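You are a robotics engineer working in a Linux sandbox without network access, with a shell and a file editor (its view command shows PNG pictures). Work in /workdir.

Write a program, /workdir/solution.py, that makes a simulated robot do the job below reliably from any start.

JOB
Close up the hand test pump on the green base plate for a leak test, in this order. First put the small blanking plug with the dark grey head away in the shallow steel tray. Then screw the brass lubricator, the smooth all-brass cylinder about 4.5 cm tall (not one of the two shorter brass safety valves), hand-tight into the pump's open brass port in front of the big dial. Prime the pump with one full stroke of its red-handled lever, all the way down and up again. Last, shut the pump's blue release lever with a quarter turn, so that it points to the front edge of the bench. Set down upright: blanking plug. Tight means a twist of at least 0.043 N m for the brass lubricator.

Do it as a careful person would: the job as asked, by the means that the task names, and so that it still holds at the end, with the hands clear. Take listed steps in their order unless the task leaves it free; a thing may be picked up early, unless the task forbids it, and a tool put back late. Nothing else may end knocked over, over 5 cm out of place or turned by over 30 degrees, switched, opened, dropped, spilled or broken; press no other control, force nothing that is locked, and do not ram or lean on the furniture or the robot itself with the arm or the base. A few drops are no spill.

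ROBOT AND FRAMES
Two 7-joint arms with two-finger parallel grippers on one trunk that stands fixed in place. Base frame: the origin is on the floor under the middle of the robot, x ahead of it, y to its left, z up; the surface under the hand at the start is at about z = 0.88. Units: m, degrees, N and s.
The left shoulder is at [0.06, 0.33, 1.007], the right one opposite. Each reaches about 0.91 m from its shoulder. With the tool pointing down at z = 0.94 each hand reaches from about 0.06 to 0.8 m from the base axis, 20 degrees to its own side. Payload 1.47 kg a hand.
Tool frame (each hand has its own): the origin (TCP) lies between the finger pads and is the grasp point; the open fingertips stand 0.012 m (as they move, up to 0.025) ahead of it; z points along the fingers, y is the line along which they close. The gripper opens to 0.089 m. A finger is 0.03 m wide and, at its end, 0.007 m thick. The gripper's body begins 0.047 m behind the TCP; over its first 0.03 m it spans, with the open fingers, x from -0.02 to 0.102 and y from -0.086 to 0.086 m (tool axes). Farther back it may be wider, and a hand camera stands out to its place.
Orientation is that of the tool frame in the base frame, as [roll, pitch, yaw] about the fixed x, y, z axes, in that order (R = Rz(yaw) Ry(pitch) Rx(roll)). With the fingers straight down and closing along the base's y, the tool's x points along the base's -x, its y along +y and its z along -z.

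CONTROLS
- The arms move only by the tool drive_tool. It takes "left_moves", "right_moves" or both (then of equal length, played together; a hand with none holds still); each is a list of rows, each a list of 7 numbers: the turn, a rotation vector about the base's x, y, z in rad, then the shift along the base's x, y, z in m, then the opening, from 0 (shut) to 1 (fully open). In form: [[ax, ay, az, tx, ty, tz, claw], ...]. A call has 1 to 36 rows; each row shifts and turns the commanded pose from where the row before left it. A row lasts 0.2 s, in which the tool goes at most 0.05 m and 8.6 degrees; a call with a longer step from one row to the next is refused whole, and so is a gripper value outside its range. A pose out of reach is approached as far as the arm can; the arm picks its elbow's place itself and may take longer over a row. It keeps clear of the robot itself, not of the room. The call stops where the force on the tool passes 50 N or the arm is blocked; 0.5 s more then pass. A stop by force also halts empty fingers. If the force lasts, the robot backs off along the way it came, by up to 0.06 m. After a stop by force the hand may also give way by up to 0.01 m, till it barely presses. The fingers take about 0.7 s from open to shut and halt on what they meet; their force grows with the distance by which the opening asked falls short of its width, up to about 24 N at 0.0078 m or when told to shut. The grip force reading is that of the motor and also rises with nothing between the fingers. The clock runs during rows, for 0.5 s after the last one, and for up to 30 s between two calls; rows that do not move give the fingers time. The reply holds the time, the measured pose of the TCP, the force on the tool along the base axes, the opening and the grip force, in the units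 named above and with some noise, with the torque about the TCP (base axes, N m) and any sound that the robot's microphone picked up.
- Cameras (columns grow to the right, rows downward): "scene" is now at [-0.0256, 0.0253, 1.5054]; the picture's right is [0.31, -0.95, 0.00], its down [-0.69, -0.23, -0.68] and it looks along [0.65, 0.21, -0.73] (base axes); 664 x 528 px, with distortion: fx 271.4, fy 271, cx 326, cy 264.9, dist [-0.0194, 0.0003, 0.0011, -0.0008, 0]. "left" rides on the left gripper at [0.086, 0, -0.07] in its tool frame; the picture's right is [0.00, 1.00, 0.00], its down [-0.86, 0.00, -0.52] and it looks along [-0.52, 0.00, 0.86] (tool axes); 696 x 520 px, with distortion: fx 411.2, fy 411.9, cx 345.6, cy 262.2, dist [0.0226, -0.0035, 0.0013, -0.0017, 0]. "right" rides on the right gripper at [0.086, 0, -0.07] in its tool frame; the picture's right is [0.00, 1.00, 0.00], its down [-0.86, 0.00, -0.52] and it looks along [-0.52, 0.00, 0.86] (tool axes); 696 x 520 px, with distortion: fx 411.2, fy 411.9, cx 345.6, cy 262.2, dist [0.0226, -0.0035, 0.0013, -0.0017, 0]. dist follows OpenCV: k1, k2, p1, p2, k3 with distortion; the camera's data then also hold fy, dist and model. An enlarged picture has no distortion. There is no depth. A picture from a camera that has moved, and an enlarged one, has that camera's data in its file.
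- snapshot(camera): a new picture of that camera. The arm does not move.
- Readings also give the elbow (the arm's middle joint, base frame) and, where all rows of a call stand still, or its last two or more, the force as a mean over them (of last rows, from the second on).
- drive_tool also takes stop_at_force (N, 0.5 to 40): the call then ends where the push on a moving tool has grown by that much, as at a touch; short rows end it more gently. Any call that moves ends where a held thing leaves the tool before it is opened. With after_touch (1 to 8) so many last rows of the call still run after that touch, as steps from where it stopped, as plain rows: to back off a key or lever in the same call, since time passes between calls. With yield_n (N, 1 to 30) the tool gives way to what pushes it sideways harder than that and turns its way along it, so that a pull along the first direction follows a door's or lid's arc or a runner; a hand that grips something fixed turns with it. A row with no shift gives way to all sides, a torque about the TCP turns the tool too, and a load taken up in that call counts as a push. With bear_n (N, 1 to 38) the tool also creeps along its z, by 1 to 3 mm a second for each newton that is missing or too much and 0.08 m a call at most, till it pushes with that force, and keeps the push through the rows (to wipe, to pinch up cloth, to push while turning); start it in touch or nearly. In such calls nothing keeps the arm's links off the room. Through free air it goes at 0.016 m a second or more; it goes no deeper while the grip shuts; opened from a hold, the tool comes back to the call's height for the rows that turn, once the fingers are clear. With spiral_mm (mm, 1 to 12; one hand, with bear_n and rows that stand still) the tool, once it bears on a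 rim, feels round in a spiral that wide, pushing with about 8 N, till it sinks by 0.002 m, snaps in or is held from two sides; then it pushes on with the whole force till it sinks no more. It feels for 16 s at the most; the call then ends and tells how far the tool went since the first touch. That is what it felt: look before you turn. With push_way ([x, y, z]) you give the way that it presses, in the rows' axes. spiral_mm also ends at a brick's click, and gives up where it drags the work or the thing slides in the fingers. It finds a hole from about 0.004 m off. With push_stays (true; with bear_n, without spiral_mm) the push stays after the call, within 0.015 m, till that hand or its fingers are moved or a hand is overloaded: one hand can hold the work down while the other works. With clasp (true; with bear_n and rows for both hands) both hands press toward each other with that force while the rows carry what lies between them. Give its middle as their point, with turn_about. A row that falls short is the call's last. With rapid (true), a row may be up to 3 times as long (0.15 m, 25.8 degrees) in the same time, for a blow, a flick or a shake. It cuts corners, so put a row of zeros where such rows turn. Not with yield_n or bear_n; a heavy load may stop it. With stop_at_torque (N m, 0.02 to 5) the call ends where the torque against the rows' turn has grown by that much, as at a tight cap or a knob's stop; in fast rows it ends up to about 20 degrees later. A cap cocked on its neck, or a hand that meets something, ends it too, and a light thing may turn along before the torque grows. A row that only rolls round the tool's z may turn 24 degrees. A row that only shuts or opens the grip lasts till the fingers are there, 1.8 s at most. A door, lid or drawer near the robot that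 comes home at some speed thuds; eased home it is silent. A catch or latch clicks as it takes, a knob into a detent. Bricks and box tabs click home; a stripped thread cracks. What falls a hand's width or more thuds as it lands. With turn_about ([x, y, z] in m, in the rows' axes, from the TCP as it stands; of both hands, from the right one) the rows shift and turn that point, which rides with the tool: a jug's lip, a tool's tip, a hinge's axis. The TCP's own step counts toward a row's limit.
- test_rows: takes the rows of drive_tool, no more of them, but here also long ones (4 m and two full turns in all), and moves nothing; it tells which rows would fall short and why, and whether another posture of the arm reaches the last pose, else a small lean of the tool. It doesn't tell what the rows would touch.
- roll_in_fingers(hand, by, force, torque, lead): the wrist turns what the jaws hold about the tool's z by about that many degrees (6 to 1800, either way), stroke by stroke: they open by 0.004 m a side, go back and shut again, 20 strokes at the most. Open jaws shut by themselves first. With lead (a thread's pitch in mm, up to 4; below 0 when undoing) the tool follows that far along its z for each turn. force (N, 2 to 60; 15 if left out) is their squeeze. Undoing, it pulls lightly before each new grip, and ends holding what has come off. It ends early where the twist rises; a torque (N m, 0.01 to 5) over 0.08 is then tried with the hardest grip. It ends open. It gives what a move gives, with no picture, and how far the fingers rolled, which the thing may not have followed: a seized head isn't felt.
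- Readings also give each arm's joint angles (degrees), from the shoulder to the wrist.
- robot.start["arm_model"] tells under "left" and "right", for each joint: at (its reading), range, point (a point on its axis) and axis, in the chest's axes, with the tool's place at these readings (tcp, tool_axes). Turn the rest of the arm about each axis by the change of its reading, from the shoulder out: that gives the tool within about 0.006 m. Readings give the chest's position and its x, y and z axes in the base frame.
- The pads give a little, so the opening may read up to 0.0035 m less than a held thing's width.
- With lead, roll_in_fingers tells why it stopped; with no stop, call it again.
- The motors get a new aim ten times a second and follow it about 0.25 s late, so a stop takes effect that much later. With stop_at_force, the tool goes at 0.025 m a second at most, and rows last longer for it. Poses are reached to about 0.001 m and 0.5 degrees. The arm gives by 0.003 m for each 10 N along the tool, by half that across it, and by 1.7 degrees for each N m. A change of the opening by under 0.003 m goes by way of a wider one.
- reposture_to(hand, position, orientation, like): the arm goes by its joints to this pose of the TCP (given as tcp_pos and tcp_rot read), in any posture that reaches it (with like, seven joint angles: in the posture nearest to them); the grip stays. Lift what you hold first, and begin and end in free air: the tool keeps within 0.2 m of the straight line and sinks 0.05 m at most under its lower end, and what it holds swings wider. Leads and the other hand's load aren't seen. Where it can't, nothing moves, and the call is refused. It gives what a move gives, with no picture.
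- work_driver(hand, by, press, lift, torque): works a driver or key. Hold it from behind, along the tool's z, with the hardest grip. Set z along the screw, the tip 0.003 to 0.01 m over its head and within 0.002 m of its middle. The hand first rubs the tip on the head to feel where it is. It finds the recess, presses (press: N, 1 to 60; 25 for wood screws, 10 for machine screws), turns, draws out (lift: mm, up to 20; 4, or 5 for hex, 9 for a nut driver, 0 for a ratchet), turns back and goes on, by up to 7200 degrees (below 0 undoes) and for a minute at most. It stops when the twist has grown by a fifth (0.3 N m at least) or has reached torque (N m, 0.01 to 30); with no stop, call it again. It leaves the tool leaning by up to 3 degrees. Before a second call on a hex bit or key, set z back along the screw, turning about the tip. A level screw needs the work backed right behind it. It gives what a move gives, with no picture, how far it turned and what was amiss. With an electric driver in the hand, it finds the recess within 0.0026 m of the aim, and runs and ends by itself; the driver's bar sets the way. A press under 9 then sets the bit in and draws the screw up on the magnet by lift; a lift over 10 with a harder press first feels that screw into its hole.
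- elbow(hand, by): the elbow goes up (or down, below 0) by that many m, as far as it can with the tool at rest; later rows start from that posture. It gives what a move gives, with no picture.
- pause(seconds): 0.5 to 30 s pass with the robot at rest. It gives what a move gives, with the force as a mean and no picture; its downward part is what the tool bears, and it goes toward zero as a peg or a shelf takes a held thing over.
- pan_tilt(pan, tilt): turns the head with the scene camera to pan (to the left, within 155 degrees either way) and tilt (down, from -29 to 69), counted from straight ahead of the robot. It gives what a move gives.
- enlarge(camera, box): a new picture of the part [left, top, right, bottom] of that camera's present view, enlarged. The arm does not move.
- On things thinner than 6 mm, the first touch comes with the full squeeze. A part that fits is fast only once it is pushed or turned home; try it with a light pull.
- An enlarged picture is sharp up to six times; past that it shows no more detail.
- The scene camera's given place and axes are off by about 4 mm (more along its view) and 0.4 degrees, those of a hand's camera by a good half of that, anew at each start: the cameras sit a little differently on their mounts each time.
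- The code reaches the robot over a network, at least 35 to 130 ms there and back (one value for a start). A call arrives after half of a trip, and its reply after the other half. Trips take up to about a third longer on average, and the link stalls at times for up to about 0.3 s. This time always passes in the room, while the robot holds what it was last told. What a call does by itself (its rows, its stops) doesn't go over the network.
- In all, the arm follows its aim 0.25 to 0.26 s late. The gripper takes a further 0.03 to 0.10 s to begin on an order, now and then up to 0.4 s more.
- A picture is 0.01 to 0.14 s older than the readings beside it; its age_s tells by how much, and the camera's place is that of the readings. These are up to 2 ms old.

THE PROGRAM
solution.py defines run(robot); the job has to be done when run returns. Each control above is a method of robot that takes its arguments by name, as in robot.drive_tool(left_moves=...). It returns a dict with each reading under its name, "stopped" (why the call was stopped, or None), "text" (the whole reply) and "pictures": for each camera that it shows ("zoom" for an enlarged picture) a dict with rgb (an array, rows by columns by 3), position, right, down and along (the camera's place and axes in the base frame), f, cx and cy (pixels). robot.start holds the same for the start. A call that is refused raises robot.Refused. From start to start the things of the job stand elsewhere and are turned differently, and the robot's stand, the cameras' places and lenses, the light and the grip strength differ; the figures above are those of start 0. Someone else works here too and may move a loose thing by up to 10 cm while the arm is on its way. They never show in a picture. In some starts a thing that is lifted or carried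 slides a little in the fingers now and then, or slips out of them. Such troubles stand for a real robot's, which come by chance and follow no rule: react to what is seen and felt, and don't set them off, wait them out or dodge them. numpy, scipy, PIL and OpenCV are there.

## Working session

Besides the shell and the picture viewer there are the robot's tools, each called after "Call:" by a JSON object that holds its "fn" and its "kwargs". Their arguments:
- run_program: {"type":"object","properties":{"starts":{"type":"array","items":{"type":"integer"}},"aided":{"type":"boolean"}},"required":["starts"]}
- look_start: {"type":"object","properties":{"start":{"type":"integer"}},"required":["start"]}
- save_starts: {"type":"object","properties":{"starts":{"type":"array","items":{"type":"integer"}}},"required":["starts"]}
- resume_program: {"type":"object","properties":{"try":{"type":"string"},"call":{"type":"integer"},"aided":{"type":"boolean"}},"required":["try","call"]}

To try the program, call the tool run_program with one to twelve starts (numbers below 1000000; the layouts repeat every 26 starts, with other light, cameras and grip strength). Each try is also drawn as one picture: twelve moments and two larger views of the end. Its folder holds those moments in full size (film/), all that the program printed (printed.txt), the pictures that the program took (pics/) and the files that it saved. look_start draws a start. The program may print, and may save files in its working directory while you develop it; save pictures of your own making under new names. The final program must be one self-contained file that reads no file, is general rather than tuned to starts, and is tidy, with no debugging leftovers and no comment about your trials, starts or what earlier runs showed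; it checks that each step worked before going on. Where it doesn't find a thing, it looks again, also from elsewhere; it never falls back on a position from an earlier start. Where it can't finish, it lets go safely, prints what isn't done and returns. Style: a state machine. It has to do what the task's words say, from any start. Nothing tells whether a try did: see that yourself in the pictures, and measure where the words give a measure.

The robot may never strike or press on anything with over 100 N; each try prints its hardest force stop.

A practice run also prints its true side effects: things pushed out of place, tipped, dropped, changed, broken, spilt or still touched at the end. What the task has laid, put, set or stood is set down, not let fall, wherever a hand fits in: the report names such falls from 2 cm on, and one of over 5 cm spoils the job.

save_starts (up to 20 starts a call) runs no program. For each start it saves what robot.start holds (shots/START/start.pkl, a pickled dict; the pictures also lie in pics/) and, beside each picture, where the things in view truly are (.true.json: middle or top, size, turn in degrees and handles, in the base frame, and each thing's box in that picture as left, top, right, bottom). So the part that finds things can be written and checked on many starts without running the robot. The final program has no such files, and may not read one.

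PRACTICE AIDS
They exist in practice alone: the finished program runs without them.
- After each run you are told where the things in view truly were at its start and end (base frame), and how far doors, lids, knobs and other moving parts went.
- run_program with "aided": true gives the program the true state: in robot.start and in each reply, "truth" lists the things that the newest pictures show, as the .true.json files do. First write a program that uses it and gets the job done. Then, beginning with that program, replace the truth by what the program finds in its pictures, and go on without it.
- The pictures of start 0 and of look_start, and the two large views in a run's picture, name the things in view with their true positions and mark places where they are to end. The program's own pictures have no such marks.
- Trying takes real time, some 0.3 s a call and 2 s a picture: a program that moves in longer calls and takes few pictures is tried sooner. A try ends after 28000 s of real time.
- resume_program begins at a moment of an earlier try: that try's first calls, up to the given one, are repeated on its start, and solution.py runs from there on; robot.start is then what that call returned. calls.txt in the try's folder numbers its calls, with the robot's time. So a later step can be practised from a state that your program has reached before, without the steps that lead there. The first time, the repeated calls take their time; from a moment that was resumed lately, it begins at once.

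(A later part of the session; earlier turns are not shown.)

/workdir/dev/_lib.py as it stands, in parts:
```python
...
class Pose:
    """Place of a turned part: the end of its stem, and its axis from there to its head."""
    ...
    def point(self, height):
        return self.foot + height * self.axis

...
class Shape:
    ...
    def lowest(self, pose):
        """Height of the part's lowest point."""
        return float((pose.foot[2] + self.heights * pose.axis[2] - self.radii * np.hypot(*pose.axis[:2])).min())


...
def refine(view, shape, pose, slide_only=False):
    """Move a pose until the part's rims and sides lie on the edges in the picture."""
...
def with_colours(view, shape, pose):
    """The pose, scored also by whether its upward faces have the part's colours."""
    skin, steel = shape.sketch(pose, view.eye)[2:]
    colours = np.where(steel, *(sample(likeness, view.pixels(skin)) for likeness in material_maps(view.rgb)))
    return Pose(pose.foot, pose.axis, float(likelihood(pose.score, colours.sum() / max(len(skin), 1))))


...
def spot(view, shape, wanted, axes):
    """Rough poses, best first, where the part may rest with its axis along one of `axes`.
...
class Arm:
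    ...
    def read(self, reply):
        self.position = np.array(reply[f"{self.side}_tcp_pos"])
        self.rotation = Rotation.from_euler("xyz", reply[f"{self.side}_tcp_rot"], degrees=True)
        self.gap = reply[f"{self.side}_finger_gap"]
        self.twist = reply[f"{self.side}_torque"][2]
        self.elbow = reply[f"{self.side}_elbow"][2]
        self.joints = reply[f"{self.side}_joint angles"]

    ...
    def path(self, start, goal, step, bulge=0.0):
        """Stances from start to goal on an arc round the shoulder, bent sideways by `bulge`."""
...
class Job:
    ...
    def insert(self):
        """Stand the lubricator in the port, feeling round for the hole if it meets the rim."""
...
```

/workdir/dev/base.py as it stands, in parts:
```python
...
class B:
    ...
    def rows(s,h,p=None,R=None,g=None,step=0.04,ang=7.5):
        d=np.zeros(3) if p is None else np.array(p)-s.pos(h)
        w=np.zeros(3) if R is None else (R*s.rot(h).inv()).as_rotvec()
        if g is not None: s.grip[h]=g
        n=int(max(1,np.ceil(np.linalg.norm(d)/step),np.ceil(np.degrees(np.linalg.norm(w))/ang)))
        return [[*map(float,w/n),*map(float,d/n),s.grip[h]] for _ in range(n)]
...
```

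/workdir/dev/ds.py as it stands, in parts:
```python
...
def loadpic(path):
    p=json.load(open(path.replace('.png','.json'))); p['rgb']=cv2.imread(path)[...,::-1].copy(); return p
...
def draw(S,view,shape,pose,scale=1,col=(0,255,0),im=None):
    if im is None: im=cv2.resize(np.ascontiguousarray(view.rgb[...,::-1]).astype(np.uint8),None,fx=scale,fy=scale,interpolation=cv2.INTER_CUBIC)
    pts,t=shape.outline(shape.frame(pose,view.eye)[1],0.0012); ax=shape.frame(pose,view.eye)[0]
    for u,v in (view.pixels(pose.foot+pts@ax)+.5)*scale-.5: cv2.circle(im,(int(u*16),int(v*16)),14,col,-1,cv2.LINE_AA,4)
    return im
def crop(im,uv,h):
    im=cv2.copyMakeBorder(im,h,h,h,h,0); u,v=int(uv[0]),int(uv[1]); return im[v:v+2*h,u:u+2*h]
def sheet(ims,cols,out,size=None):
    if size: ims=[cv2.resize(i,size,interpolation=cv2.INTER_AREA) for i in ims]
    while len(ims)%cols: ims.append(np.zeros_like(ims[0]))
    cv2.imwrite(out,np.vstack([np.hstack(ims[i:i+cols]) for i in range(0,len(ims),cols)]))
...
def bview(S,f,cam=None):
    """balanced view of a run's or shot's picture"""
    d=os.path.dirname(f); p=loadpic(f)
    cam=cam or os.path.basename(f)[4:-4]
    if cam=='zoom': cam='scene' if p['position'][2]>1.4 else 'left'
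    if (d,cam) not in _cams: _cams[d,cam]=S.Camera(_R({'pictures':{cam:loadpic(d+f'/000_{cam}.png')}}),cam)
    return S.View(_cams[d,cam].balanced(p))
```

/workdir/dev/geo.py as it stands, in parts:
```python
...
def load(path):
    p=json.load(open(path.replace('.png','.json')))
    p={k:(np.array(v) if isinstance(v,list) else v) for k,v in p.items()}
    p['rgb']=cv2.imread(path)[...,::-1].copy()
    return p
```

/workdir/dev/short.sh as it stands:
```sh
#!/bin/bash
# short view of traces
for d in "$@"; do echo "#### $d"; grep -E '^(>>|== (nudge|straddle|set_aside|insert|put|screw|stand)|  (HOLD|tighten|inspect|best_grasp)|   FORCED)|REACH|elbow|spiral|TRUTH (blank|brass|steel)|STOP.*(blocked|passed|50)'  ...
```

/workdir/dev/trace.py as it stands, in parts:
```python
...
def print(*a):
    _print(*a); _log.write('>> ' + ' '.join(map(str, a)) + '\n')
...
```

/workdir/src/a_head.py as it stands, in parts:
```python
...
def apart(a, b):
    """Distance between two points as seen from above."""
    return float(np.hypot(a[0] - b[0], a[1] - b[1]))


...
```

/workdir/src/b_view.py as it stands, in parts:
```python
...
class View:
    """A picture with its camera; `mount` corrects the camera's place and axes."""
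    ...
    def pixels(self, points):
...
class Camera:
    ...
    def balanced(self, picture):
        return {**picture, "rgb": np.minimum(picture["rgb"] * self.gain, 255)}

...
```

Call:
{"fn": "run_program", "kwargs": {"starts": [0,2,4,5,7,8], "aided": true}}

```text
start 0: the program ran to its end; ended at 322 s after 155 calls; force stops 0; side effects: none; picture: runs/021_start0/film.png
truly, at the start (base frame, m): blanking plug middle [0.328, 0.107, 0.895], turned -176.0 degrees; steel parts tray top [0.576, 0.212, 0.883], turned -91.0 degrees; test port middle [0.595, 0.065, 0.898], turned -90.0 degrees; pump lever middle [0.584, -0.03, 1.033], turned to -0.0 degrees (shut 0.0, open 30.0); release lever middle [0.585, -0.131, 0.929], turned to 90.0 degrees (shut 0.0, open 90.0); rubber stamp middle [0.411, -0.15, 0.919], turned -80.0 degrees; brass lubricator middle [0.441, 0.1, 0.902], turned -90.0 degrees; pen middle [0.341, -0.03, 0.885], turned -85.0 degrees; index card middle [0.426, -0.015, 0.88], turned -87.0 degrees; polishing mop middle [0.48, -0.39, 0.985], turned to 0.0 degrees (shut 0.0, open 360.0); steel parts tray middle [0.576, 0.212, 0.891], turned -1.0 degrees
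truly, at the end (base frame, m): blanking plug middle [0.577, 0.21, 0.899], turned 11.0 degrees; steel parts tray top [0.576, 0.212, 0.883], turned -91.0 degrees; test port middle [0.595, 0.065, 0.898], turned -90.0 degrees; pump lever middle [0.584, -0.03, 1.033], turned to -0.0 degrees (shut 0.0, open 30.0); release lever middle [0.585, -0.131, 0.929], turned to 90.0 degrees (shut 0.0, open 90.0); polishing mop middle [0.48, -0.39, 0.985], turned to 0.0 degrees (shut 0.0, open 360.0); polisher switch middle [0.412, -0.383, 0.908], turned to 0.0 degrees (shut 0.0, open 50.0); ink pad middle [0.29, -0.425, 0.888], turned -90.0 degrees; rubber stamp middle [0.411, -0.15, 0.919], turned -80.0 degrees; pressure gauge middle [0.552, 0.533, 0.89], turned -89.0 degrees
truly, parts that move: pump lever turns from 0 (shut) to 30 (open) degrees: -0 at the start, -0 to -0 on the way, -0 at the end; release lever turns from 0 (shut) to 90 (open) degrees: 90 at the start, 90 to 90 on the way, 90 at the end; polishing mop turns from 0 (shut) to 360 (open) degrees: 0 at the start, 0 to 0 on the way, 0 at the end; polisher switch turns from 0 (shut) to 50 (open) degrees: 0 at the start, 0 to 0 on the way, 0 at the end; valve lever turns from 0 (shut) to 60 (open) degrees: -0 at the start, -0 to -0 on the way, -0 at the end; gauge needle turns from 0 (shut) to 272 (open) degrees: -0 at the start, -0 to -0 on the way, -0 at the end; pump ram slides from -1 (shut) to 20 (open) mm: 0 at the start, 0 to 0 on the way, 0 at the end; blowdown spindle turns from 0 (shut) to 720 (open) degrees: 0 at the start, 0 to 0 on the way, 0 at the end
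Setback: the blanking plug slipped out of the fingers.
Setback: the blanking plug was not where the fingers expected it.
Setback: the blanking plug was not where the fingers expected it.
Setback: the blanking plug slipped out of the fingers.
Done: blanking plug stood in the tray.
Setback: the lubricator slipped out of the fingers.
Done: lubricator screwed in hand-tight.
calls 155 t 322.3

start 2: the program ran to its end; ended at 1527 s after 588 calls; force stops 0; side effects: lubricator tipped; picture: runs/021_start2/film.png
truly, at the start (base frame, m): blanking plug middle [0.242, 0.4, 0.895], turned 144.0 degrees; steel parts tray top [0.584, 0.233, 0.883], turned 44.0 degrees; test port middle [0.595, 0.015, 0.898], turned -90.0 degrees; pump lever middle [0.584, -0.08, 1.033], turned to -0.0 degrees (shut 0.0, open 30.0); release lever middle [0.585, -0.181, 0.929], turned to 90.0 degrees (shut 0.0, open 90.0); rubber stamp middle [0.37, -0.111, 0.919], turned -80.0 degrees; pen middle [0.3, 0.009, 0.885], turned -85.0 degrees; index card middle [0.385, 0.024, 0.88], turned -87.0 degrees; brass lubricator middle [0.4, 0.139, 0.902], turned -90.0 degrees
truly, at the end (base frame, m): blanking plug middle [0.584, 0.232, 0.899], turned -77.0 degrees; steel parts tray top [0.584, 0.233, 0.883], turned 44.0 degrees; test port middle [0.595, 0.015, 0.898], turned -90.0 degrees; pump lever middle [0.584, -0.08, 1.033], turned to -0.0 degrees (shut 0.0, open 30.0); release lever middle [0.585, -0.181, 0.929], turned to 90.0 degrees (shut 0.0, open 90.0); polishing mop middle [0.48, -0.44, 0.985], turned to 0.0 degrees (shut 0.0, open 360.0); polisher switch middle [0.412, -0.433, 0.908], turned to 0.0 degrees (shut 0.0, open 50.0); ink pad middle [0.29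, -0.475, 0.888], turned -90.0 degrees; union nut on the gauge pipe middle [0.484, 0.494, 0.886], turned -89.0 degrees; rubber stamp middle [0.37, -0.111, 0.919], turned -80.0 degrees; union nut on the bent pipe middle [0.525, 0.436, 0.885], turned -90.0 degrees; pressure gauge middle [0.552, 0.483, 0.89], turned -89.0 degrees; thick copper pipe middle [0.544, 0.505, 0.887], turned -90.0 degrees
truly, parts that move: pump lever turns from 0 (shut) to 30 (open) degrees: -0 at the start, -0 to -0 on the way, -0 at the end; release lever turns from 0 (shut) to 90 (open) degrees: 90 at the start, 90 to 90 on the way, 90 at the end; polishing mop turns from 0 (shut) to 360 (open) degrees: 0 at the start, 0 to 0 on the way, 0 at the end; polisher switch turns from 0 (shut) to 50 (open) degrees: 0 at the start, 0 to 0 on the way, 0 at the end; gauge needle turns from 0 (shut) to 272 (open) degrees: -0 at the start, -0 to -0 on the way, -0 at the end; pump ram slides from -1 (shut) to 20 (open) mm: 0 at the start, 0 to 0 on the way, 0 at the end; valve lever turns from 0 (shut) to 60 (open) degrees: -0 at the start, -0 to -0 on the way, -0 at the end; blowdown spindle turns from 0 (shut) to 720 (open) degrees: 0 at the start, 0 to 0 on the way, 0 at the end
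Setback: the blanking plug slipped out of the fingers.
Done: blanking plug stood in the tray.
Setback: the lubricator slipped out of the fingers.
Setback: the hand cannot get at the lubricator.
Setback: the lubricator was not where the fingers expected it.
Setback: the lubricator was not where the fingers expected it.
Setback: the lubricator was not where the fingers expected it.
Setback: the lubricator was not where the fingers expected it.
Setback: the lubricator is not to be seen from here.
Setback: the hand cannot get at the lubricator.
Setback: the lubricator was not where the fingers expected it.
Setback: the fingers met something on their way to the lubricator.
Setback: the lubricator was not where the fingers expected it.
Setback: the lubricator was not where the fingers expected it.
Setback: the lubricator is not to be seen from here.
Setback: the lubricator was not where the fingers expected it.
Setback: the hand cannot get at the lubricator.
Setback: the fingers met something on their way to the lubricator.
Setback: the lubricator was not where the fingers expected it.
Setback: the lubricator was not where the fingers expected it.
Setback: the lubricator is not to be seen from here.
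Setback: the lubricator was not where the fingers expected it.
Setback: the hand cannot get at the lubricator.
Setback: the lubricator was not where the fingers expected it.
Setback: the lubricator was not where the fingers expected it.
Stopping: the lubricator was not found where the hand can get at it.
Not done: lubricator screwed in hand-tight.
Not done: pump primed with one full stroke.
Not done: release lever shut.
Not done: blanking plug seen in the tray at the end.
calls 588 t 1527.3

start 4: the program ran to its end; ended at 220 s after 95 calls; force stops 0; side effects: none; picture: runs/021_start4/film.png
truly, at the start (base frame, m): blanking plug middle [0.371, 0.318, 0.895], turned 62.0 degrees; steel parts tray top [0.672, 0.248, 0.883], turned -21.0 degrees; test port middle [0.595, 0.015, 0.898], turned -90.0 degrees; pump lever middle [0.584, -0.08, 1.033], turned to -0.0 degrees (shut 0.0, open 30.0); release lever middle [0.585, -0.181, 0.929], turned to 90.0 degrees (shut 0.0, open 90.0); brass lubricator middle [0.486, 0.05, 0.902], turned -90.0 degrees; pen middle [0.386, -0.08, 0.885], turned -85.0 degrees; rubber stamp middle [0.456, -0.2, 0.919], turned -80.0 degrees; index card middle [0.471, -0.065, 0.88], turned -87.0 degrees
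truly, at the end (base frame, m): blanking plug middle [0.668, 0.249, 0.899], turned 80.0 degrees; steel parts tray top [0.672, 0.248, 0.883], turned -21.0 degrees; test port middle [0.595, 0.015, 0.898], turned -90.0 degrees; pump lever middle [0.584, -0.08, 1.033], turned to -0.0 degrees (shut 0.0, open 30.0); release lever middle [0.585, -0.181, 0.929], turned to 90.0 degrees (shut 0.0, open 90.0); polishing mop middle [0.48, -0.44, 0.985], turned to 0.0 degrees (shut 0.0, open 360.0); polisher switch middle [0.412, -0.433, 0.908], turned to 0.0 degrees (shut 0.0, open 50.0); ink pad middle [0.29, -0.475, 0.888], turned -90.0 degrees; rubber stamp middle [0.456, -0.2, 0.919], turned -80.0 degrees; pressure gauge middle [0.552, 0.483, 0.89], turned -89.0 degrees; thick copper pipe middle [0.544, 0.505, 0.887], turned -90.0 degrees
truly, parts that move: pump lever turns from 0 (shut) to 30 (open) degrees: -0 at the start, -0 to -0 on the way, -0 at the end; release lever turns from 0 (shut) to 90 (open) degrees: 90 at the start, 90 to 90 on the way, 90 at the end; polishing mop turns from 0 (shut) to 360 (open) degrees: 0 at the start, 0 to 0 on the way, 0 at the end; polisher switch turns from 0 (shut) to 50 (open) degrees: 0 at the start, 0 to 0 on the way, 0 at the end; valve lever turns from 0 (shut) to 60 (open) degrees: -0 at the start, -0 to -0 on the way, -0 at the end; gauge needle turns from 0 (shut) to 272 (open) degrees: -0 at the start, -0 to -0 on the way, -0 at the end; pump ram slides from -1 (shut) to 20 (open) mm: 0 at the start, 0 to 0 on the way, 0 at the end; blowdown spindle turns from 0 (shut) to 720 (open) degrees: 0 at the start, 0 to 0 on the way, 0 at the end
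Setback: the blanking plug was not where the fingers expected it.
Done: blanking plug stood in the tray.
Setback: the lubricator slipped out of the fingers.
Done: lubricator screwed in hand-tight.
calls 95 t 219.5

start 5: the program ran to its end; ended at 398 s after 184 calls; force stops 0; side effects: none; picture: runs/021_start5/film.png
truly, at the start (base frame, m): blanking plug middle [0.407, 0.501, 0.895], turned -39.0 degrees; steel parts tray top [0.699, 0.253, 0.883], turned -118.0 degrees; test port middle [0.595, 0.065, 0.898], turned -90.0 degrees; pump lever middle [0.584, -0.03, 1.033], turned to -0.0 degrees (shut 0.0, open 30.0); release lever middle [0.585, -0.131, 0.929], turned to 90.0 degrees (shut 0.0, open 90.0); brass lubricator middle [0.4, 0.228, 0.902], turned -90.0 degrees; rubber stamp middle [0.37, -0.022, 0.919], turned -80.0 degrees; pen middle [0.3, 0.098, 0.885], turned -85.0 degrees; index card middle [0.385, 0.113, 0.88], turned -87.0 degrees; polishing mop middle [0.48, -0.39, 0.985], turned to 0.0 degrees (shut 0.0, open 360.0)
truly, at the end (base frame, m): blanking plug middle [0.699, 0.254, 0.899], turned -172.0 degrees; steel parts tray top [0.699, 0.253, 0.883], turned -118.0 degrees; test port middle [0.595, 0.065, 0.898], turned -90.0 degrees; pump lever middle [0.584, -0.03, 1.033], turned to -0.0 degrees (shut 0.0, open 30.0); release lever middle [0.585, -0.131, 0.929], turned to 90.0 degrees (shut 0.0, open 90.0); polishing mop middle [0.48, -0.39, 0.985], turned to 0.0 degrees (shut 0.0, open 360.0); polisher switch middle [0.412, -0.383, 0.908], turned to 0.0 degrees (shut 0.0, open 50.0); ink pad middle [0.29, -0.425, 0.888], turned -90.0 degrees; union nut on the bent pipe middle [0.525, 0.486, 0.885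], turned -89.0 degrees; pressure gauge middle [0.552, 0.534, 0.89], turned -89.0 degrees
truly, parts that move: pump lever turns from 0 (shut) to 30 (open) degrees: -0 at the start, -0 to -0 on the way, -0 at the end; release lever turns from 0 (shut) to 90 (open) degrees: 90 at the start, 90 to 90 on the way, 90 at the end; polishing mop turns from 0 (shut) to 360 (open) degrees: 0 at the start, 0 to 0 on the way, 0 at the end; polisher switch turns from 0 (shut) to 50 (open) degrees: 0 at the start, 0 to 0 on the way, 0 at the end; valve lever turns from 0 (shut) to 60 (open) degrees: -0 at the start, -0 to -0 on the way, -0 at the end; gauge needle turns from 0 (shut) to 272 (open) degrees: -0 at the start, -0 to -0 on the way, -0 at the end; pump ram slides from -1 (shut) to 20 (open) mm: 0 at the start, 0 to 0 on the way, 0 at the end; blowdown spindle turns from 0 (shut) to 720 (open) degrees: 0 at the start, 0 to 0 on the way, 0 at the end
Setback: the blanking plug slipped out of the fingers.
Done: blanking plug stood in the tray.
Setback: the lubricator slipped out of the fingers.
Setback: the lubricator slipped out of the fingers.
Done: lubricator screwed in hand-tight.
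calls 184 t 397.9

start 7: the program ran to its end; ended at 361 s after 195 calls; force stops 0; side effects: none; picture: runs/021_start7/film.png
truly, at the start (base frame, m): blanking plug middle [0.244, 0.133, 0.895], turned 59.0 degrees; steel parts tray top [0.606, 0.111, 0.883], turned -82.0 degrees; test port middle [0.595, -0.035, 0.898], turned -90.0 degrees; pump lever middle [0.584, -0.13, 1.033], turned to -0.0 degrees (shut 0.0, open 30.0); release lever middle [0.585, -0.231, 0.929], turned to 90.0 degrees (shut 0.0, open 90.0); rubber stamp middle [0.418, -0.25, 0.919], turned -80.0 degrees; brass lubricator middle [0.448, 0.0, 0.902], turned -90.0 degrees; pen middle [0.348, -0.13, 0.885], turned -85.0 degrees; index card middle [0.433, -0.115, 0.88], turned -87.0 degrees; polishing mop middle [0.48, -0.49, 0.985], turned to 0.0 degrees (shut 0.0, open 360.0)
truly, at the end (base frame, m): blanking plug middle [0.606, 0.111, 0.899], turned 48.0 degrees; steel parts tray top [0.606, 0.111, 0.883], turned -82.0 degrees; test port middle [0.595, -0.035, 0.898], turned -90.0 degrees; pump lever middle [0.584, -0.13, 1.033], turned to -0.0 degrees (shut 0.0, open 30.0); release lever middle [0.585, -0.231, 0.929], turned to 90.0 degrees (shut 0.0, open 90.0); polishing mop middle [0.48, -0.49, 0.985], turned to 0.0 degrees (shut 0.0, open 360.0); rubber stamp middle [0.418, -0.25, 0.919], turned -80.0 degrees; polisher switch middle [0.412, -0.483, 0.908], turned to 0.0 degrees (shut 0.0, open 50.0); ink pad middle [0.29, -0.525, 0.888], turned -90.0 degrees; pen middle [0.348, -0.13, 0.885], turned -85.0 degrees; union nut on the bent pipe middle [0.525, 0.386, 0.885], turned -90.0 degrees; pressure gauge middle [0.552, 0.433, 0.89], turned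 -89.0 degrees; thick copper pipe middle [0.544, 0.455, 0.887], turned -90.0 degrees; index card middle [0.433, -0.115, 0.88], turned -87.0 degrees
truly, parts that move: pump lever turns from 0 (shut) to 30 (open) degrees: -0 at the start, -0 to -0 on the way, -0 at the end; release lever turns from 0 (shut) to 90 (open) degrees: 90 at the start, 90 to 90 on the way, 90 at the end; polishing mop turns from 0 (shut) to 360 (open) degrees: 0 at the start, 0 to 0 on the way, 0 at the end; polisher switch turns from 0 (shut) to 50 (open) degrees: 0 at the start, 0 to 0 on the way, 0 at the end; valve adjuster turns from -180 (shut) to 180 (open) degrees: -0 at the start, -0 to -0 on the way, -0 at the end; valve lever turns from 0 (shut) to 60 (open) degrees: -0 at the start, -0 to -0 on the way, -0 at the end; gauge needle turns from 0 (shut) to 272 (open) degrees: -0 at the start, -0 to -0 on the way, -0 at the end; pump ram slides from -1 (shut) to 20 (open) mm: 0 at the start, 0 to 0 on the way, 0 at the end
Setback: the blanking plug slipped out of the fingers.
Setback: the blanking plug slipped out of the fingers.
Done: blanking plug stood in the tray.
Setback: the lubricator slipped out of the fingers.
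Setback: the lubricator slipped out of the fingers.
Done: lubricator screwed in hand-tight.
calls 195 t 360.9

start 8: the program ran to its end; ended at 270 s after 132 calls; force stops 0; side effects: none; picture: runs/021_start8/film.png
truly, at the start (base frame, m): blanking plug middle [0.316, 0.197, 0.895], turned -179.0 degrees; steel parts tray top [0.491, 0.156, 0.883], turned -150.0 degrees; test port middle [0.595, -0.035, 0.898], turned -90.0 degrees; pump lever middle [0.584, -0.13, 1.033], turned to -0.0 degrees (shut 0.0, open 30.0); release lever middle [0.585, -0.231, 0.929], turned to 90.0 degrees (shut 0.0, open 90.0); brass lubricator middle [0.482, 0.0, 0.902], turned -90.0 degrees; steel parts tray middle [0.491, 0.156, 0.891], turned -60.0 degrees; pen middle [0.382, -0.13, 0.885], turned -85.0 degrees
truly, at the end (base frame, m): blanking plug middle [0.489, 0.154, 0.899], turned 95.0 degrees; steel parts tray top [0.491, 0.156, 0.883], turned -150.0 degrees; test port middle [0.595, -0.035, 0.898], turned -90.0 degrees; pump lever middle [0.584, -0.13, 1.033], turned to -0.0 degrees (shut 0.0, open 30.0); release lever middle [0.585, -0.231, 0.929], turned to 90.0 degrees (shut 0.0, open 90.0); polishing mop middle [0.48, -0.49, 0.985], turned to 0.0 degrees (shut 0.0, open 360.0); rubber stamp middle [0.452, -0.25, 0.919], turned -80.0 degrees; polisher switch middle [0.412, -0.483, 0.908], turned to 0.0 degrees (shut 0.0, open 50.0); ink pad middle [0.29, -0.525, 0.888], turned -90.0 degrees; pen middle [0.382, -0.13, 0.885], turned -85.0 degrees; pressure gauge middle [0.552, 0.433, 0.89], turned -89.0 degrees; thick copper pipe middle [0.544, 0.455, 0.887], turned -90.0 degrees
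truly, parts that move: pump lever turns from 0 (shut) to 30 (open) degrees: -0 at the start, -0 to -0 on the way, -0 at the end; release lever turns from 0 (shut) to 90 (open) degrees: 90 at the start, 90 to 90 on the way, 90 at the end; polishing mop turns from 0 (shut) to 360 (open) degrees: 0 at the start, 0 to 0 on the way, 0 at the end; polisher switch turns from 0 (shut) to 50 (open) degrees: 0 at the start, 0 to 0 on the way, 0 at the end; valve adjuster turns from -180 (shut) to 180 (open) degrees: -0 at the start, -0 to -0 on the way, -0 at the end; gauge needle turns from 0 (shut) to 272 (open) degrees: -0 at the start, -0 to -0 on the way, -0 at the end; pump ram slides from -1 (shut) to 20 (open) mm: 0 at the start, 0 to 0 on the way, 0 at the end; valve lever turns from 0 (shut) to 60 (open) degrees: -0 at the start, -0 to -0 on the way, -0 at the end
Setback: the blanking plug slipped out of the fingers.
Done: blanking plug stood in the tray.
Setback: the lubricator slipped out of the fingers.
Done: lubricator screwed in hand-tight.
calls 132 t 269.7
```

```bash
cd /workdir; dev/short.sh runs/021_start2 | head -90; dev/short.sh runs/021_start0 | head -60
```

```text
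#### runs/021_start2
TRUTH plug ([0.242, 0.4, 0.895], 0
TRUTH lub ([0.4, 0.139, 0.902], 0
TRUTH steel parts tray ([0.584, 0.233, 0.891], 0
#18 elbow {'hand': 'left', 'by': 0.2} ([-0.1781, 0.3166, 1.1804], [0.2383, 0.3837, 0.9791]
inspect -> Pose([0.2417, 0.4, 0.88] t0 h0 s0.74)
best_grasp -> Grasp(St([0.2417, 0.4, 0.92] y66 p0.0) w0.022 rank 0.0)
== put_in_tray  call 27 t 49
TRUTH plug ([0.45, 0.351, 0.927], 0
FORCED DROP at 22/37 [0.45  0.351 0.952]
TRUTH plug ([0.383, 0.31, 0.891], 90
>> Setback: the plug slipped out of the fingers.
inspect -> Pose([0.3901, 0.3239, 0.8911] t90 h-116 s0.75)
best_grasp -> Grasp(St([0.3761, 0.2959, 0.9122] y64 p-35.0) w0.022 rank 0.0)
== set_aside  call 40 t 77
TRUTH plug ([0.375, 0.294, 0.925], 1
HOLD blank slid [1.4, -0.6, 0.5] lean 54.8->54.0 s0.84 tilt 1.8 | truth err [-0.6, -0.5, 0.9] tilt 1
TRUTH plug ([0.375, 0.297, 0.902], 1
TRUTH plug ([0.376, 0.296, 0.896], 1
inspect -> Pose([0.3765, 0.2957, 0.88] t0 h0 s0.79)
best_grasp -> Grasp(St([0.3765, 0.2957, 0.92] y39 p0.0) w0.022 rank 0.0)
== put_in_tray  call 59 t 113
TRUTH plug ([0.584, 0.232, 0.929], 0
HOLD blank slid [0.0, 0.0, 0.0] lean 0.0->0.0 s0.79 tilt 0.4 | truth err [0.4, 0.3, 0.4] tilt 0
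TRUTH plug ([0.583, 0.232, 0.906], 0
TRUTH plug ([0.584, 0.232, 0.9], 0
inspect -> Pose([0.5849, 0.2327, 0.883] t0 h0 s0.75)
>> Done: plug stood in the tray.
inspect -> Pose([0.4002, 0.1388, 0.88] t0 h0 s0.69)
best_grasp -> Grasp(St([0.4002, 0.1388, 0.922] y16 p0.0) w0.024 rank 0.0)
== insert  call 83 t 153
TRUTH lub ([0.596, 0.015, 0.943], 0
FORCED DROP at 20/21 [0.596 0.015 0.961]
TRUTH lub ([0.669, -0.028, 0.9], 90
>> Setback: the lubricator slipped out of the fingers.
inspect -> None
inspect -> None
inspect -> None
inspect -> Pose([0.6895, -0.0187, 0.9] t90 h-154 s0.58)
best_grasp -> None
>> Setback: the hand cannot get at the lubricator.
inspect -> Pose([0.6895, -0.0199, 0.8997] t89 h-155 s0.54)
inspect -> None
inspect -> Pose([0.6041, 0.0099, 0.933] t180 h-180 s0.56)
best_grasp -> Grasp(St([0.5864, 0.0116, 0.9222] y-5 p-35.0) w0.024 rank 0.0)
>> Setback: the lubricator was not where the fingers expected it.
inspect -> None
inspect -> None
inspect -> Pose([0.6893, -0.0185, 0.8997] t89 h-155 s0.55)
inspect -> None
inspect -> Pose([0.6893, -0.0186, 0.9001] t90 h-154 s0.57)
inspect -> None
inspect -> None
#146 elbow {'hand': 'left', 'by': 0.2} ([0.1968, 0.232, 1.2527], [0.5702, 0.0264, 0.9859]
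inspect -> Pose([0.5975, 0.0189, 0.8895] t14 h88 s0.60)
best_grasp -> Grasp(St([0.5978, 0.0267, 0.9307] y268 p-5.3) w0.024 rank 0.0)
>> Setback: the lubricator was not where the fingers expected it.
inspect -> Pose([0.5926, 0.0199, 0.8895] t13 h118 s0.58)
best_grasp -> Grasp(St([0.5897, 0.0253, 0.9528] y388 p0.0) w0.000 rank 2.2)
== nudge  call 162 t 392
inspect -> Pose([0.5924, 0.0207, 0.8895] t13 h125 s0.58)
best_grasp -> Grasp(St([0.5881, 0.0269, 0.9307] y305 p-5.2) w0.024 rank 0.0)
>> Setback: the lubricator was not where the fingers expected it.
inspect -> Pose([0.5875, 0.0278, 0.9334] t163 h-64 s0.62)
best_grasp -> Grasp(St([0.5728, 0.0231, 0.9236] y-5 p-35.0) w0.024 rank 0.0)
>> Setback: the lubricator was not where the fingers expected it.
inspect -> None
inspect -> None
inspect -> Pose([0.6893, -0.0192, 0.8996] t88 h-156 s0.51)
inspect -> None
inspect -> Pose([0.6896, -0.019, 0.9] t90 h-154 s0.59)
inspect -> None
inspect -> None
inspect -> Pose([0.5971, 0.0237, 0.933] t180 h-180 s0.60)
inspect -> None
inspect -> None
inspect -> None
inspect -> None
inspect -> None
inspect -> None
>> Setback: the lubricator is not to be seen from here.
inspect -> None
inspect -> Pose([0.6896, -0.0195, 0.8996] t89 h-156 s0.54)
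best_grasp -> None
>> Setback: the hand cannot get at the lubricator.
inspect -> Pose([0.6894, -0.0194, 0.8997] t89 h-155 s0.55)
inspect -> Pose([0.6893, -0.0197, 0.8996] t88 h-156 s0.53)
inspect -> Pose([0.6037, 0.0101, 0.933] t180 h-180 s0.59)
best_grasp -> Grasp(St([0.5949, 0.0256, 0.9222] y300 p-35.0) w0.024 rank 0.0)
>> Setback: the lubricator was not where the fingers expected it.
#### runs/021_start0
TRUTH plug ([0.328, 0.107, 0.895], 0
TRUTH lub ([0.441, 0.1, 0.902], 0
TRUTH steel parts tray ([0.576, 0.212, 0.891], 0
TRUTH plug ([0.342, 0.069, 0.896], 4
TRUTH plug ([0.345, 0.059, 0.897], 14
inspect -> None
TRUTH plug ([0.343, 0.063, 0.895], 0
inspect -> Pose([0.3433, 0.0625, 0.88] t0 h0 s0.75)
best_grasp -> Grasp(St([0.3433, 0.0625, 0.92] y2 p0.0) w0.022 rank 0.0)
== put_in_tray  call 29 t 49
TRUTH plug ([0.494, 0.084, 0.929], 0
FORCED DROP at 20/36 [0.494 0.084 0.954]
TRUTH plug ([0.416, 0.188, 0.891], 90
>> Setback: the plug slipped out of the fingers.
TRUTH plug ([0.403, 0.197, 0.891], 90
inspect -> Pose([0.4349, 0.0987, 0.9347] t153 h17 s0.53)
best_grasp -> Grasp(St([0.4566, 0.0931, 0.9384] y158 p-35.0) w0.022 rank 0.0)
>> Setback: the plug was not where the fingers expected it.
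inspect -> Pose([0.437, 0.1, 0.9264] t151 h14 s0.62)
best_grasp -> Grasp(St([0.4579, 0.11, 0.9302] y209 p-35.0) w0.022 rank 0.0)
>> Setback: the plug was not where the fingers expected it.
inspect -> Pose([0.4368, 0.1003, 0.926] t151 h13 s0.62)
inspect -> Pose([0.3939, 0.1845, 0.8904] t88 h54 s0.70)
best_grasp -> Grasp(St([0.4119, 0.2098, 0.9125] y234 p-34.3) w0.022 rank 0.0)
== put_in_tray  call 65 t 131
TRUTH plug ([0.394, 0.217, 0.891], 90
>> Setback: the plug slipped out of the fingers.
inspect -> Pose([0.3874, 0.2035, 0.8903] t88 h64 s0.71)
best_grasp -> Grasp(St([0.401, 0.2313, 0.9125] y244 p-34.2) w0.022 rank 0.0)
== put_in_tray  call 80 t 163
TRUTH plug ([0.577, 0.209, 0.928], 2
HOLD blank slid [0.0, 0.0, 0.0] lean 53.8->53.8 s0.71 tilt 0.3 | truth err [-0.4, -0.3, 0.8] tilt 2
TRUTH plug ([0.578, 0.21, 0.905], 2
TRUTH plug ([0.577, 0.21, 0.9], 2
TRUTH plug ([0.577, 0.21, 0.899], 0
inspect -> Pose([0.5777, 0.2101, 0.883] t0 h0 s0.75)
>> Done: plug stood in the tray.
inspect -> Pose([0.4416, 0.0998, 0.88] t0 h0 s0.69)
best_grasp -> Grasp(St([0.4416, 0.0998, 0.922] y14 p0.0) w0.024 rank 0.0)
== insert  call 105 t 215
TRUTH lub ([0.555, 0.072, 0.939], 0
FORCED DROP at 12/16 [0.556 0.072 0.961]
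TRUTH lub ([0.561, 0.103, 0.9], 90
>> Setback: the lubricator slipped out of the fingers.
inspect -> Pose([0.539, 0.1021, 0.8995] t88 h1 s0.65)
best_grasp -> Grasp(St([0.5615, 0.1026, 0.9162] y91 p0.0) w0.045 rank 1.0)
== set_aside  call 118 t 240
TRUTH lub ([0.4, 0.206, 0.923], 90
TRUTH lub ([0.4, 0.206, 0.9], 90
TRUTH lub ([0.4, 0.206, 0.892], 90
inspect -> Pose([0.3775, 0.2038, 0.8915] t88 h5 s0.65)
best_grasp -> Grasp(St([0.412, 0.2068, 0.9126] y185 p-34.2) w0.024 rank 0.0)
== insert  call 137 t 278
TRUTH lub ([0.594, 0.065, 0.942], 2
HOLD lubri slid [1.5, 0.1, 0.9] lean 53.8->55.3 s0.78 tilt 1.5 | truth err [0.1, -1.1, 1.0] tilt 2
TRUTH lub ([0.595, 0.065, 0.936], 0
TRUTH lub ([0.595, 0.065, 0.925], 0
== straddle  call 143 t 294
== screw (quick) call 146
```

```bash
cd /workdir; for f in runs/01[1-7]_*/trace.txt runs/021_*/trace.txt; do python3 - $f <<'E'
import sys,re
L=open(sys.argv[1]).read().split('\n')
for i,l in enumerate(L):
    if 'slipped out' in l and l.startswith('>>'):
        ctx=L[max(0,i-6):i]
        if any('FORCED' in c for c in ctx): continue
        j=max(k for k in range(i) if L[k].startswith('=='))
        calls=[c for c in L[j:i] if re.match(r'\s+#\d+ l',c)]
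        prev=[c for c in L[:j] if re.match(r'\s+#\d+ l',c)][-1]
        g=lambda c: re.search(r'n\d+',c)[0]+' '+re.search(r'p\[.*?\]',c)[0]+' '+(c[c.index('STOP'):][:70] if 'STOP' in c else '')
        tr=[c for c in L[i-3:i+8] if 'TRUTH b' in c]
        print(sys.argv[1][5:17],L[j].split()[1],'from',re.search(r'p\[.*?\]',prev)[0],'calls',len(calls),g(calls[-1]), tr[0].strip()[6:] if tr else '')
E
done
```

```text
011_start0/t put_in_tray from p[0.2844, 0.0757, 0.92] calls 1 n36 p[0.3094, 0.089, 0.955] STOP stopped in row 9 (left hand): the held thing left the tool; the c blanking plug ([0.284, 0.097, 0.891], 90, None)
011_start0/t put_in_tray from p[0.285, 0.221, 0.9204] calls 1 n26 p[0.3742, 0.2049, 0.9562] STOP stopped in row 12 (left hand): the held thing left the tool; the  blanking plug ([0.326, 0.257, 0.891], 90, None)
011_start0/t set_aside from p[0.4037, 0.2406, 0.9556] calls 1 n2 p[0.4035, 0.246, 0.9489] STOP stopped in row 2 (left hand): the held thing left the tool; the c brass lubricator ([0.414, 0.263, 0.892], 90, None)
011_start0/t insert from p[0.3997, 0.2852, 0.9227] calls 1 n27 p[0.4454, 0.2527, 0.955] STOP stopped in row 9 (left hand): the held thing left the tool; the c brass lubricator ([0.432, 0.251, 0.892], 90, None)
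011_start0/t set_aside from p[0.4411, 0.2384, 0.9108] calls 2 n28 p[0.3966, 0.2319, 0.9618] STOP stopped in row 11 (left hand): the held thing left the tool; the  brass lubricator ([0.402, 0.236, 0.938], 41, None)
011_start0/t insert from p[0.3859, 0.2906, 0.9226] calls 1 n28 p[0.4126, 0.2738, 0.9545] STOP stopped in row 7 (left hand): the held thing left the tool; the c 
013_start2/t put_in_tray from p[0.2416, 0.399, 0.9206] calls 1 n20 p[0.3569, 0.3859, 0.9565] STOP stopped in row 15 (left hand): the held thing left the tool; the  blanking plug ([0.279, 0.507, 0.891], 90, None)
013_start4/t set_aside from p[0.5957, 0.2879, 0.9074] calls 1 n36 p[0.5549, 0.2874, 0.9446] STOP stopped in row 34 (left hand): the held thing left the tool; the  blanking plug ([0.535, 0.203, 0.891], 90, None)
013_start4/t set_aside from p[0.5536, 0.2005, 0.9129] calls 1 n36 p[0.5343, 0.2136, 0.9525] STOP stopped in row 23 (left hand): the held thing left the tool; the  blanking plug ([0.578, 0.207, 0.891], 90, None)
013_start4/t insert from p[0.3023, 0.2406, 0.9226] calls 1 n32 p[0.34, 0.2194, 0.9541] STOP stopped in row 8 (left hand): the held thing left the tool; the c brass lubricator ([0.301, 0.237, 0.902], 0, None)
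013_start4/t insert from p[0.3021, 0.2374, 0.9223] calls 1 n31 p[0.3359, 0.2191, 0.9544] STOP stopped in row 8 (left hand): the held thing left the tool; the c 
013_start4/t insert from p[0.3007, 0.2378, 0.9223] calls 1 n31 p[0.4857, 0.1161, 0.9582] STOP stopped in row 21 (left hand): the held thing left the tool; the  brass lubricator ([0.47, 0.091, 0.892], 90, None)
013_start5/t insert from p[0.3999, 0.2275, 0.9226] calls 1 n14 p[0.5165, 0.1414, 0.9594] STOP stopped in row 14 (left hand): the held thing left the tool; the  brass lubricator ([0.437, 0.154, 0.892], 90, None)
013_start7/t put_in_tray from p[0.2437, 0.1325, 0.9196] calls 1 n32 p[0.537, 0.0928, 0.9594] STOP stopped in row 29 (left hand): the held thing left the tool; the  blanking plug ([0.512, 0.079, 0.891], 90, None)
021_start0/t put_in_tray from p[0.4115, 0.2096, 0.9133] calls 1 n27 p[0.4289, 0.2084, 0.9539] STOP stopped in row 7 (left hand): the held thing left the tool; the c blanking plug ([0.394, 0.217, 0.891], 90, None)
021_start5/t set_aside from p[0.4375, 0.1093, 0.913] calls 1 n29 p[0.4025, 0.2615, 0.9458] STOP stopped in row 19 (left hand): the held thing left the tool; the  brass lubricator ([0.413, 0.21, 0.892], 90, None)
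021_start7/t set_aside from p[0.5824, 0.102, 0.9121] calls 1 n16 p[0.551, 0.1025, 0.9454] STOP stopped in row 7 (left hand): the held thing left the tool; the c blanking plug ([0.578, 0.109, 0.895], 90, None)
021_start7/t insert from p[0.4233, 0.1045, 0.9218] calls 1 n20 p[0.473, 0.0654, 0.9537] STOP stopped in row 9 (left hand): the held thing left the tool; the c brass lubricator ([0.446, 0.13, 0.892], 90, None)
```

```bash
cd /workdir; nproc; cat > dev/t_false.py <<'E'
import sys,glob,re,ast,pickle,numpy as np,time
sys.path.insert(0,'dev'); from ds import *
L=lib(); np.set_printoptions(precision=3,suppress=True,linewidth=220)
out=[]
for d in sys.argv[2:]:
    tr=open(d+'/trace.txt').read().split('\n')
    mount=next((np.array(ast.literal_eval(l.split('->')[1])) for l in tr if 'fit_mount -> [' in l),np.zeros(6))
    zooms=sorted(glob.glob(d+'/pics/*_zoom.png')); k=-1; truth={}; jobs=[]; state=''
    for i,l in enumerate(tr):
        if l.startswith('=='): state=l.split()[1]
        m=re.search(r'TRUTH (blanking plug|brass lubricator) \((\[.*?\]), (\w+)',l)
        if m:
            truth[m[1]]=(np.array(ast.literal_eval(m[2])),m[3])
            if jobs and jobs[-1][2]>=i-3: jobs[-1][1].update(truth)
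        if re.match(r'\s+#\d+ enlarge',l):
            k+=1
            if "'left'" in l and (state=='find_part' or '015' in d and state=='locate_tray'): jobs.append((zooms[k],dict(truth),i))
    seen=[]
    for f,truth,_ in jobs:
        p=loadpic(f); key=np.r_[p['position'],np.array(p['along'])*0.1]
        if any(np.abs(key-s).max()<0.004 for s in seen): continue
        seen.append(key)
        bview(L,f); v=L.View(_c.balanced(p),mount) if (_c:=__import__('ds')._cams[os.path.dirname(f),'left']) else None
        for sh in (L.PLUG,L.LUBRICATOR):
            rough=L.spot(v,sh,lambda P:np.ones(len(P),bool),L.ANY_WAY)[:3]
            poses=[L.with_colours(v,sh,L.refine(v,sh,q)) for q in rough if q.score>max(0.15,0.6*rough[0].score)]
            for q in poses:
                if q.score>0.38: out.append((f,sh.name,q.foot,q.axis,q.score,truth,mount))
pickle.dump(out,open(sys.argv[1],'wb'))
E
(timeout 570 python3 dev/t_false.py dev/f1.pkl runs/015_start2 &  timeout 570 python3 dev/t_false.py dev/f2.pkl runs/021_start2 runs/021_start0 & wait); ls -la dev/f*.pkl
```

```text
2
-rw-r--r-- 1 agent agent  1868 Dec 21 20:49 dev/f1.pkl
-rw-r--r-- 1 agent agent 12287 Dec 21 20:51 dev/f2.pkl
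```

```bash
cd /workdir; cat > dev/t_false2.py <<'E'
import sys,pickle,numpy as np
sys.path.insert(0,'dev'); from ds import *
L=lib(); np.set_printoptions(precision=3,suppress=True,linewidth=220)
ims=[]; rows={}
for pk in sys.argv[1:]:
  for f,name,foot,axis,score,truth,mount in pickle.load(open(pk,'rb')):
    sh=L.PLUG if 'plug' in name else L.LUBRICATOR; q=L.Pose(foot,axis,score)
    t=truth.get('blanking plug' if sh is L.PLUG else 'brass lubricator')
    real=t is not None and L.apart(t[0],q.point(sh.length/2))<0.008
    if (f,name) not in rows or rows[f,name][0].score<score: rows[f,name]=(q,sh,real,mount)
for (f,name),(q,sh,real,mount) in rows.items():
    txt='%s %s s%.2f t%.0f low%.0f'%('OK' if real else 'FALSE',name[:3],q.score,q.tilt,(sh.lowest(q)-0.88)*1000)
    print(f[5:].replace('/pics','')[:-9],txt,q.point(sh.length/2))
    if not real and q.score>0.42:
        v=L.View(loadpic(f),mount); im=crop(draw(L,v,sh,q),v.pixels(q.point(sh.length/2)),190).copy(); cv2.putText(im,txt[6:],(4,24),0,0.8,(0,255,255),2); ims.append(im)
if ims: sheet(ims[:24],6,'view/m.png',(260,260))
E
python3 dev/t_false2.py dev/f1.pkl dev/f2.pkl
```

```text
015_start2/032 OK lub s0.68 t1 low1 [0.4   0.139 0.903]
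015_start2/065 FALSE bla s0.41 t169 low-0 [ 0.59  -0.153  0.897]
015_start2/065 FALSE lub s0.44 t161 low21 [ 0.562 -0.156  0.925]
015_start2/071 FALSE bla s0.51 t173 low-13 [0.597 0.011 0.884]
015_start2/071 FALSE lub s0.59 t177 low-4 [0.593 0.021 0.899]
015_start2/084 FALSE bla s0.54 t150 low-50 [0.596 0.485 0.848]
015_start2/097 FALSE lub s0.39 t18 low-2 [0.7   0.02  0.901]
021_start2/024 OK bla s0.74 t1 low-1 [0.242 0.4   0.895]
021_start2/043 OK bla s0.75 t90 low-1 [0.384 0.31  0.89 ]
021_start2/067 OK bla s0.79 t1 low-1 [0.377 0.296 0.895]
021_start2/092 OK bla s0.66 t8 low4 [0.585 0.233 0.9  ]
021_start2/094 OK lub s0.70 t0 low0 [0.4   0.139 0.903]
021_start2/125 OK lub s0.58 t90 low8 [ 0.669 -0.028  0.9  ]
021_start2/127 OK lub s0.54 t89 low8 [ 0.669 -0.029  0.9  ]
021_start2/134 OK lub s0.45 t159 low-33 [ 0.672 -0.028  0.871]
021_start2/136 FALSE bla s0.62 t165 low6 [0.595 0.014 0.904]
021_start2/136 FALSE lub s0.56 t177 low-0 [0.6   0.012 0.903]
021_start2/149 FALSE lub s0.50 t17 low-10 [0.597 0.017 0.893]
021_start2/181 FALSE bla s0.55 t168 low-2 [0.596 0.013 0.896]
021_start2/181 FALSE lub s0.61 t176 low2 [0.597 0.021 0.905]
021_start2/194 FALSE bla s0.54 t177 low7 [0.593 0.02  0.903]
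021_start2/194 FALSE lub s0.61 t156 low2 [0.593 0.018 0.906]
021_start2/206 FALSE bla s0.44 t171 low-16 [0.599 0.009 0.881]
021_start2/206 FALSE lub s0.57 t13 low-2 [0.593 0.02  0.901]
021_start2/231 FALSE lub s0.48 t21 low-5 [0.593 0.02  0.898]
021_start2/279 FALSE lub s0.42 t172 low-41 [0.592 0.467 0.863]
021_start2/281 FALSE bla s0.51 t4 low-25 [0.664 0.595 0.871]
021_start2/288 OK lub s0.54 t89 low7 [ 0.669 -0.029  0.9  ]
021_start2/294 OK lub s0.53 t88 low7 [ 0.669 -0.03   0.899]
021_start2/296 FALSE bla s0.64 t166 low5 [0.595 0.015 0.902]
021_start2/296 FALSE lub s0.58 t177 low0 [0.6   0.012 0.903]
021_start2/357 FALSE bla s0.56 t167 low1 [0.594 0.015 0.898]
021_start2/357 FALSE lub s0.58 t169 low-13 [0.594 0.014 0.891]
021_start2/362 FALSE bla s0.71 t153 low26 [0.592 0.026 0.924]
021_start2/362 FALSE lub s0.62 t13 low-3 [0.594 0.019 0.9  ]
021_start2/371 FALSE lub s0.40 t171 low8 [ 0.582 -0.148  0.912]
021_start2/383 OK bla s0.77 t0 low4 [0.584 0.232 0.899]
021_start2/420 OK lub s0.55 t89 low8 [ 0.669 -0.029  0.9  ]
021_start2/424 OK lub s0.69 t90 low9 [ 0.669 -0.028  0.901]
021_start2/426 FALSE bla s0.64 t166 low5 [0.595 0.015 0.902]
021_start2/426 FALSE lub s0.60 t175 low0 [0.599 0.011 0.903]
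021_start2/445 OK bla s0.78 t1 low4 [0.584 0.232 0.899]
021_start2/555 FALSE bla s0.51 t164 low-2 [0.596 0.012 0.896]
021_start2/555 FALSE lub s0.57 t4 low-22 [0.589 0.011 0.881]
021_start2/571 OK lub s0.55 t89 low8 [ 0.669 -0.029  0.9  ]
021_start2/627 FALSE bla s0.41 t148 low-30 [ 0.356 -0.117  0.869]
021_start2/629 FALSE bla s0.41 t146 low-29 [ 0.353 -0.112  0.87 ]
021_start0/028 OK bla s0.75 t0 low-1 [0.344 0.063 0.894]
021_start0/045 FALSE bla s0.60 t152 low12 [0.446 0.1   0.911]
021_start0/045 OK lub s0.74 t1 low-0 [0.442 0.1   0.902]
021_start0/058 FALSE bla s0.44 t172 low-4 [0.455 0.102 0.893]
021_start0/058 OK lub s0.72 t1 low-0 [0.442 0.1   0.902]
021_start0/070 FALSE bla s0.43 t173 low-5 [0.456 0.102 0.891]
021_start0/070 OK lub s0.73 t0 low-1 [0.441 0.1   0.902]
021_start0/075 OK bla s0.70 t88 low-1 [0.404 0.197 0.89 ]
021_start0/091 OK bla s0.71 t88 low-1 [0.395 0.218 0.89 ]
021_start0/121 OK bla s0.74 t1 low3 [0.578 0.21  0.899]
021_start0/123 OK lub s0.69 t1 low-0 [0.442 0.1   0.902]
021_start0/139 FALSE bla s0.40 t156 low-2 [0.55  0.103 0.896]
021_start0/139 OK lub s0.66 t88 low7 [0.562 0.103 0.899]
021_start0/159 OK lub s0.65 t88 low-2 [0.401 0.206 0.891]
021_start0/187 FALSE bla s0.46 t166 low18 [0.578 0.052 0.915]
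021_start0/187 FALSE lub s0.42 t161 low13 [0.582 0.056 0.917]
```

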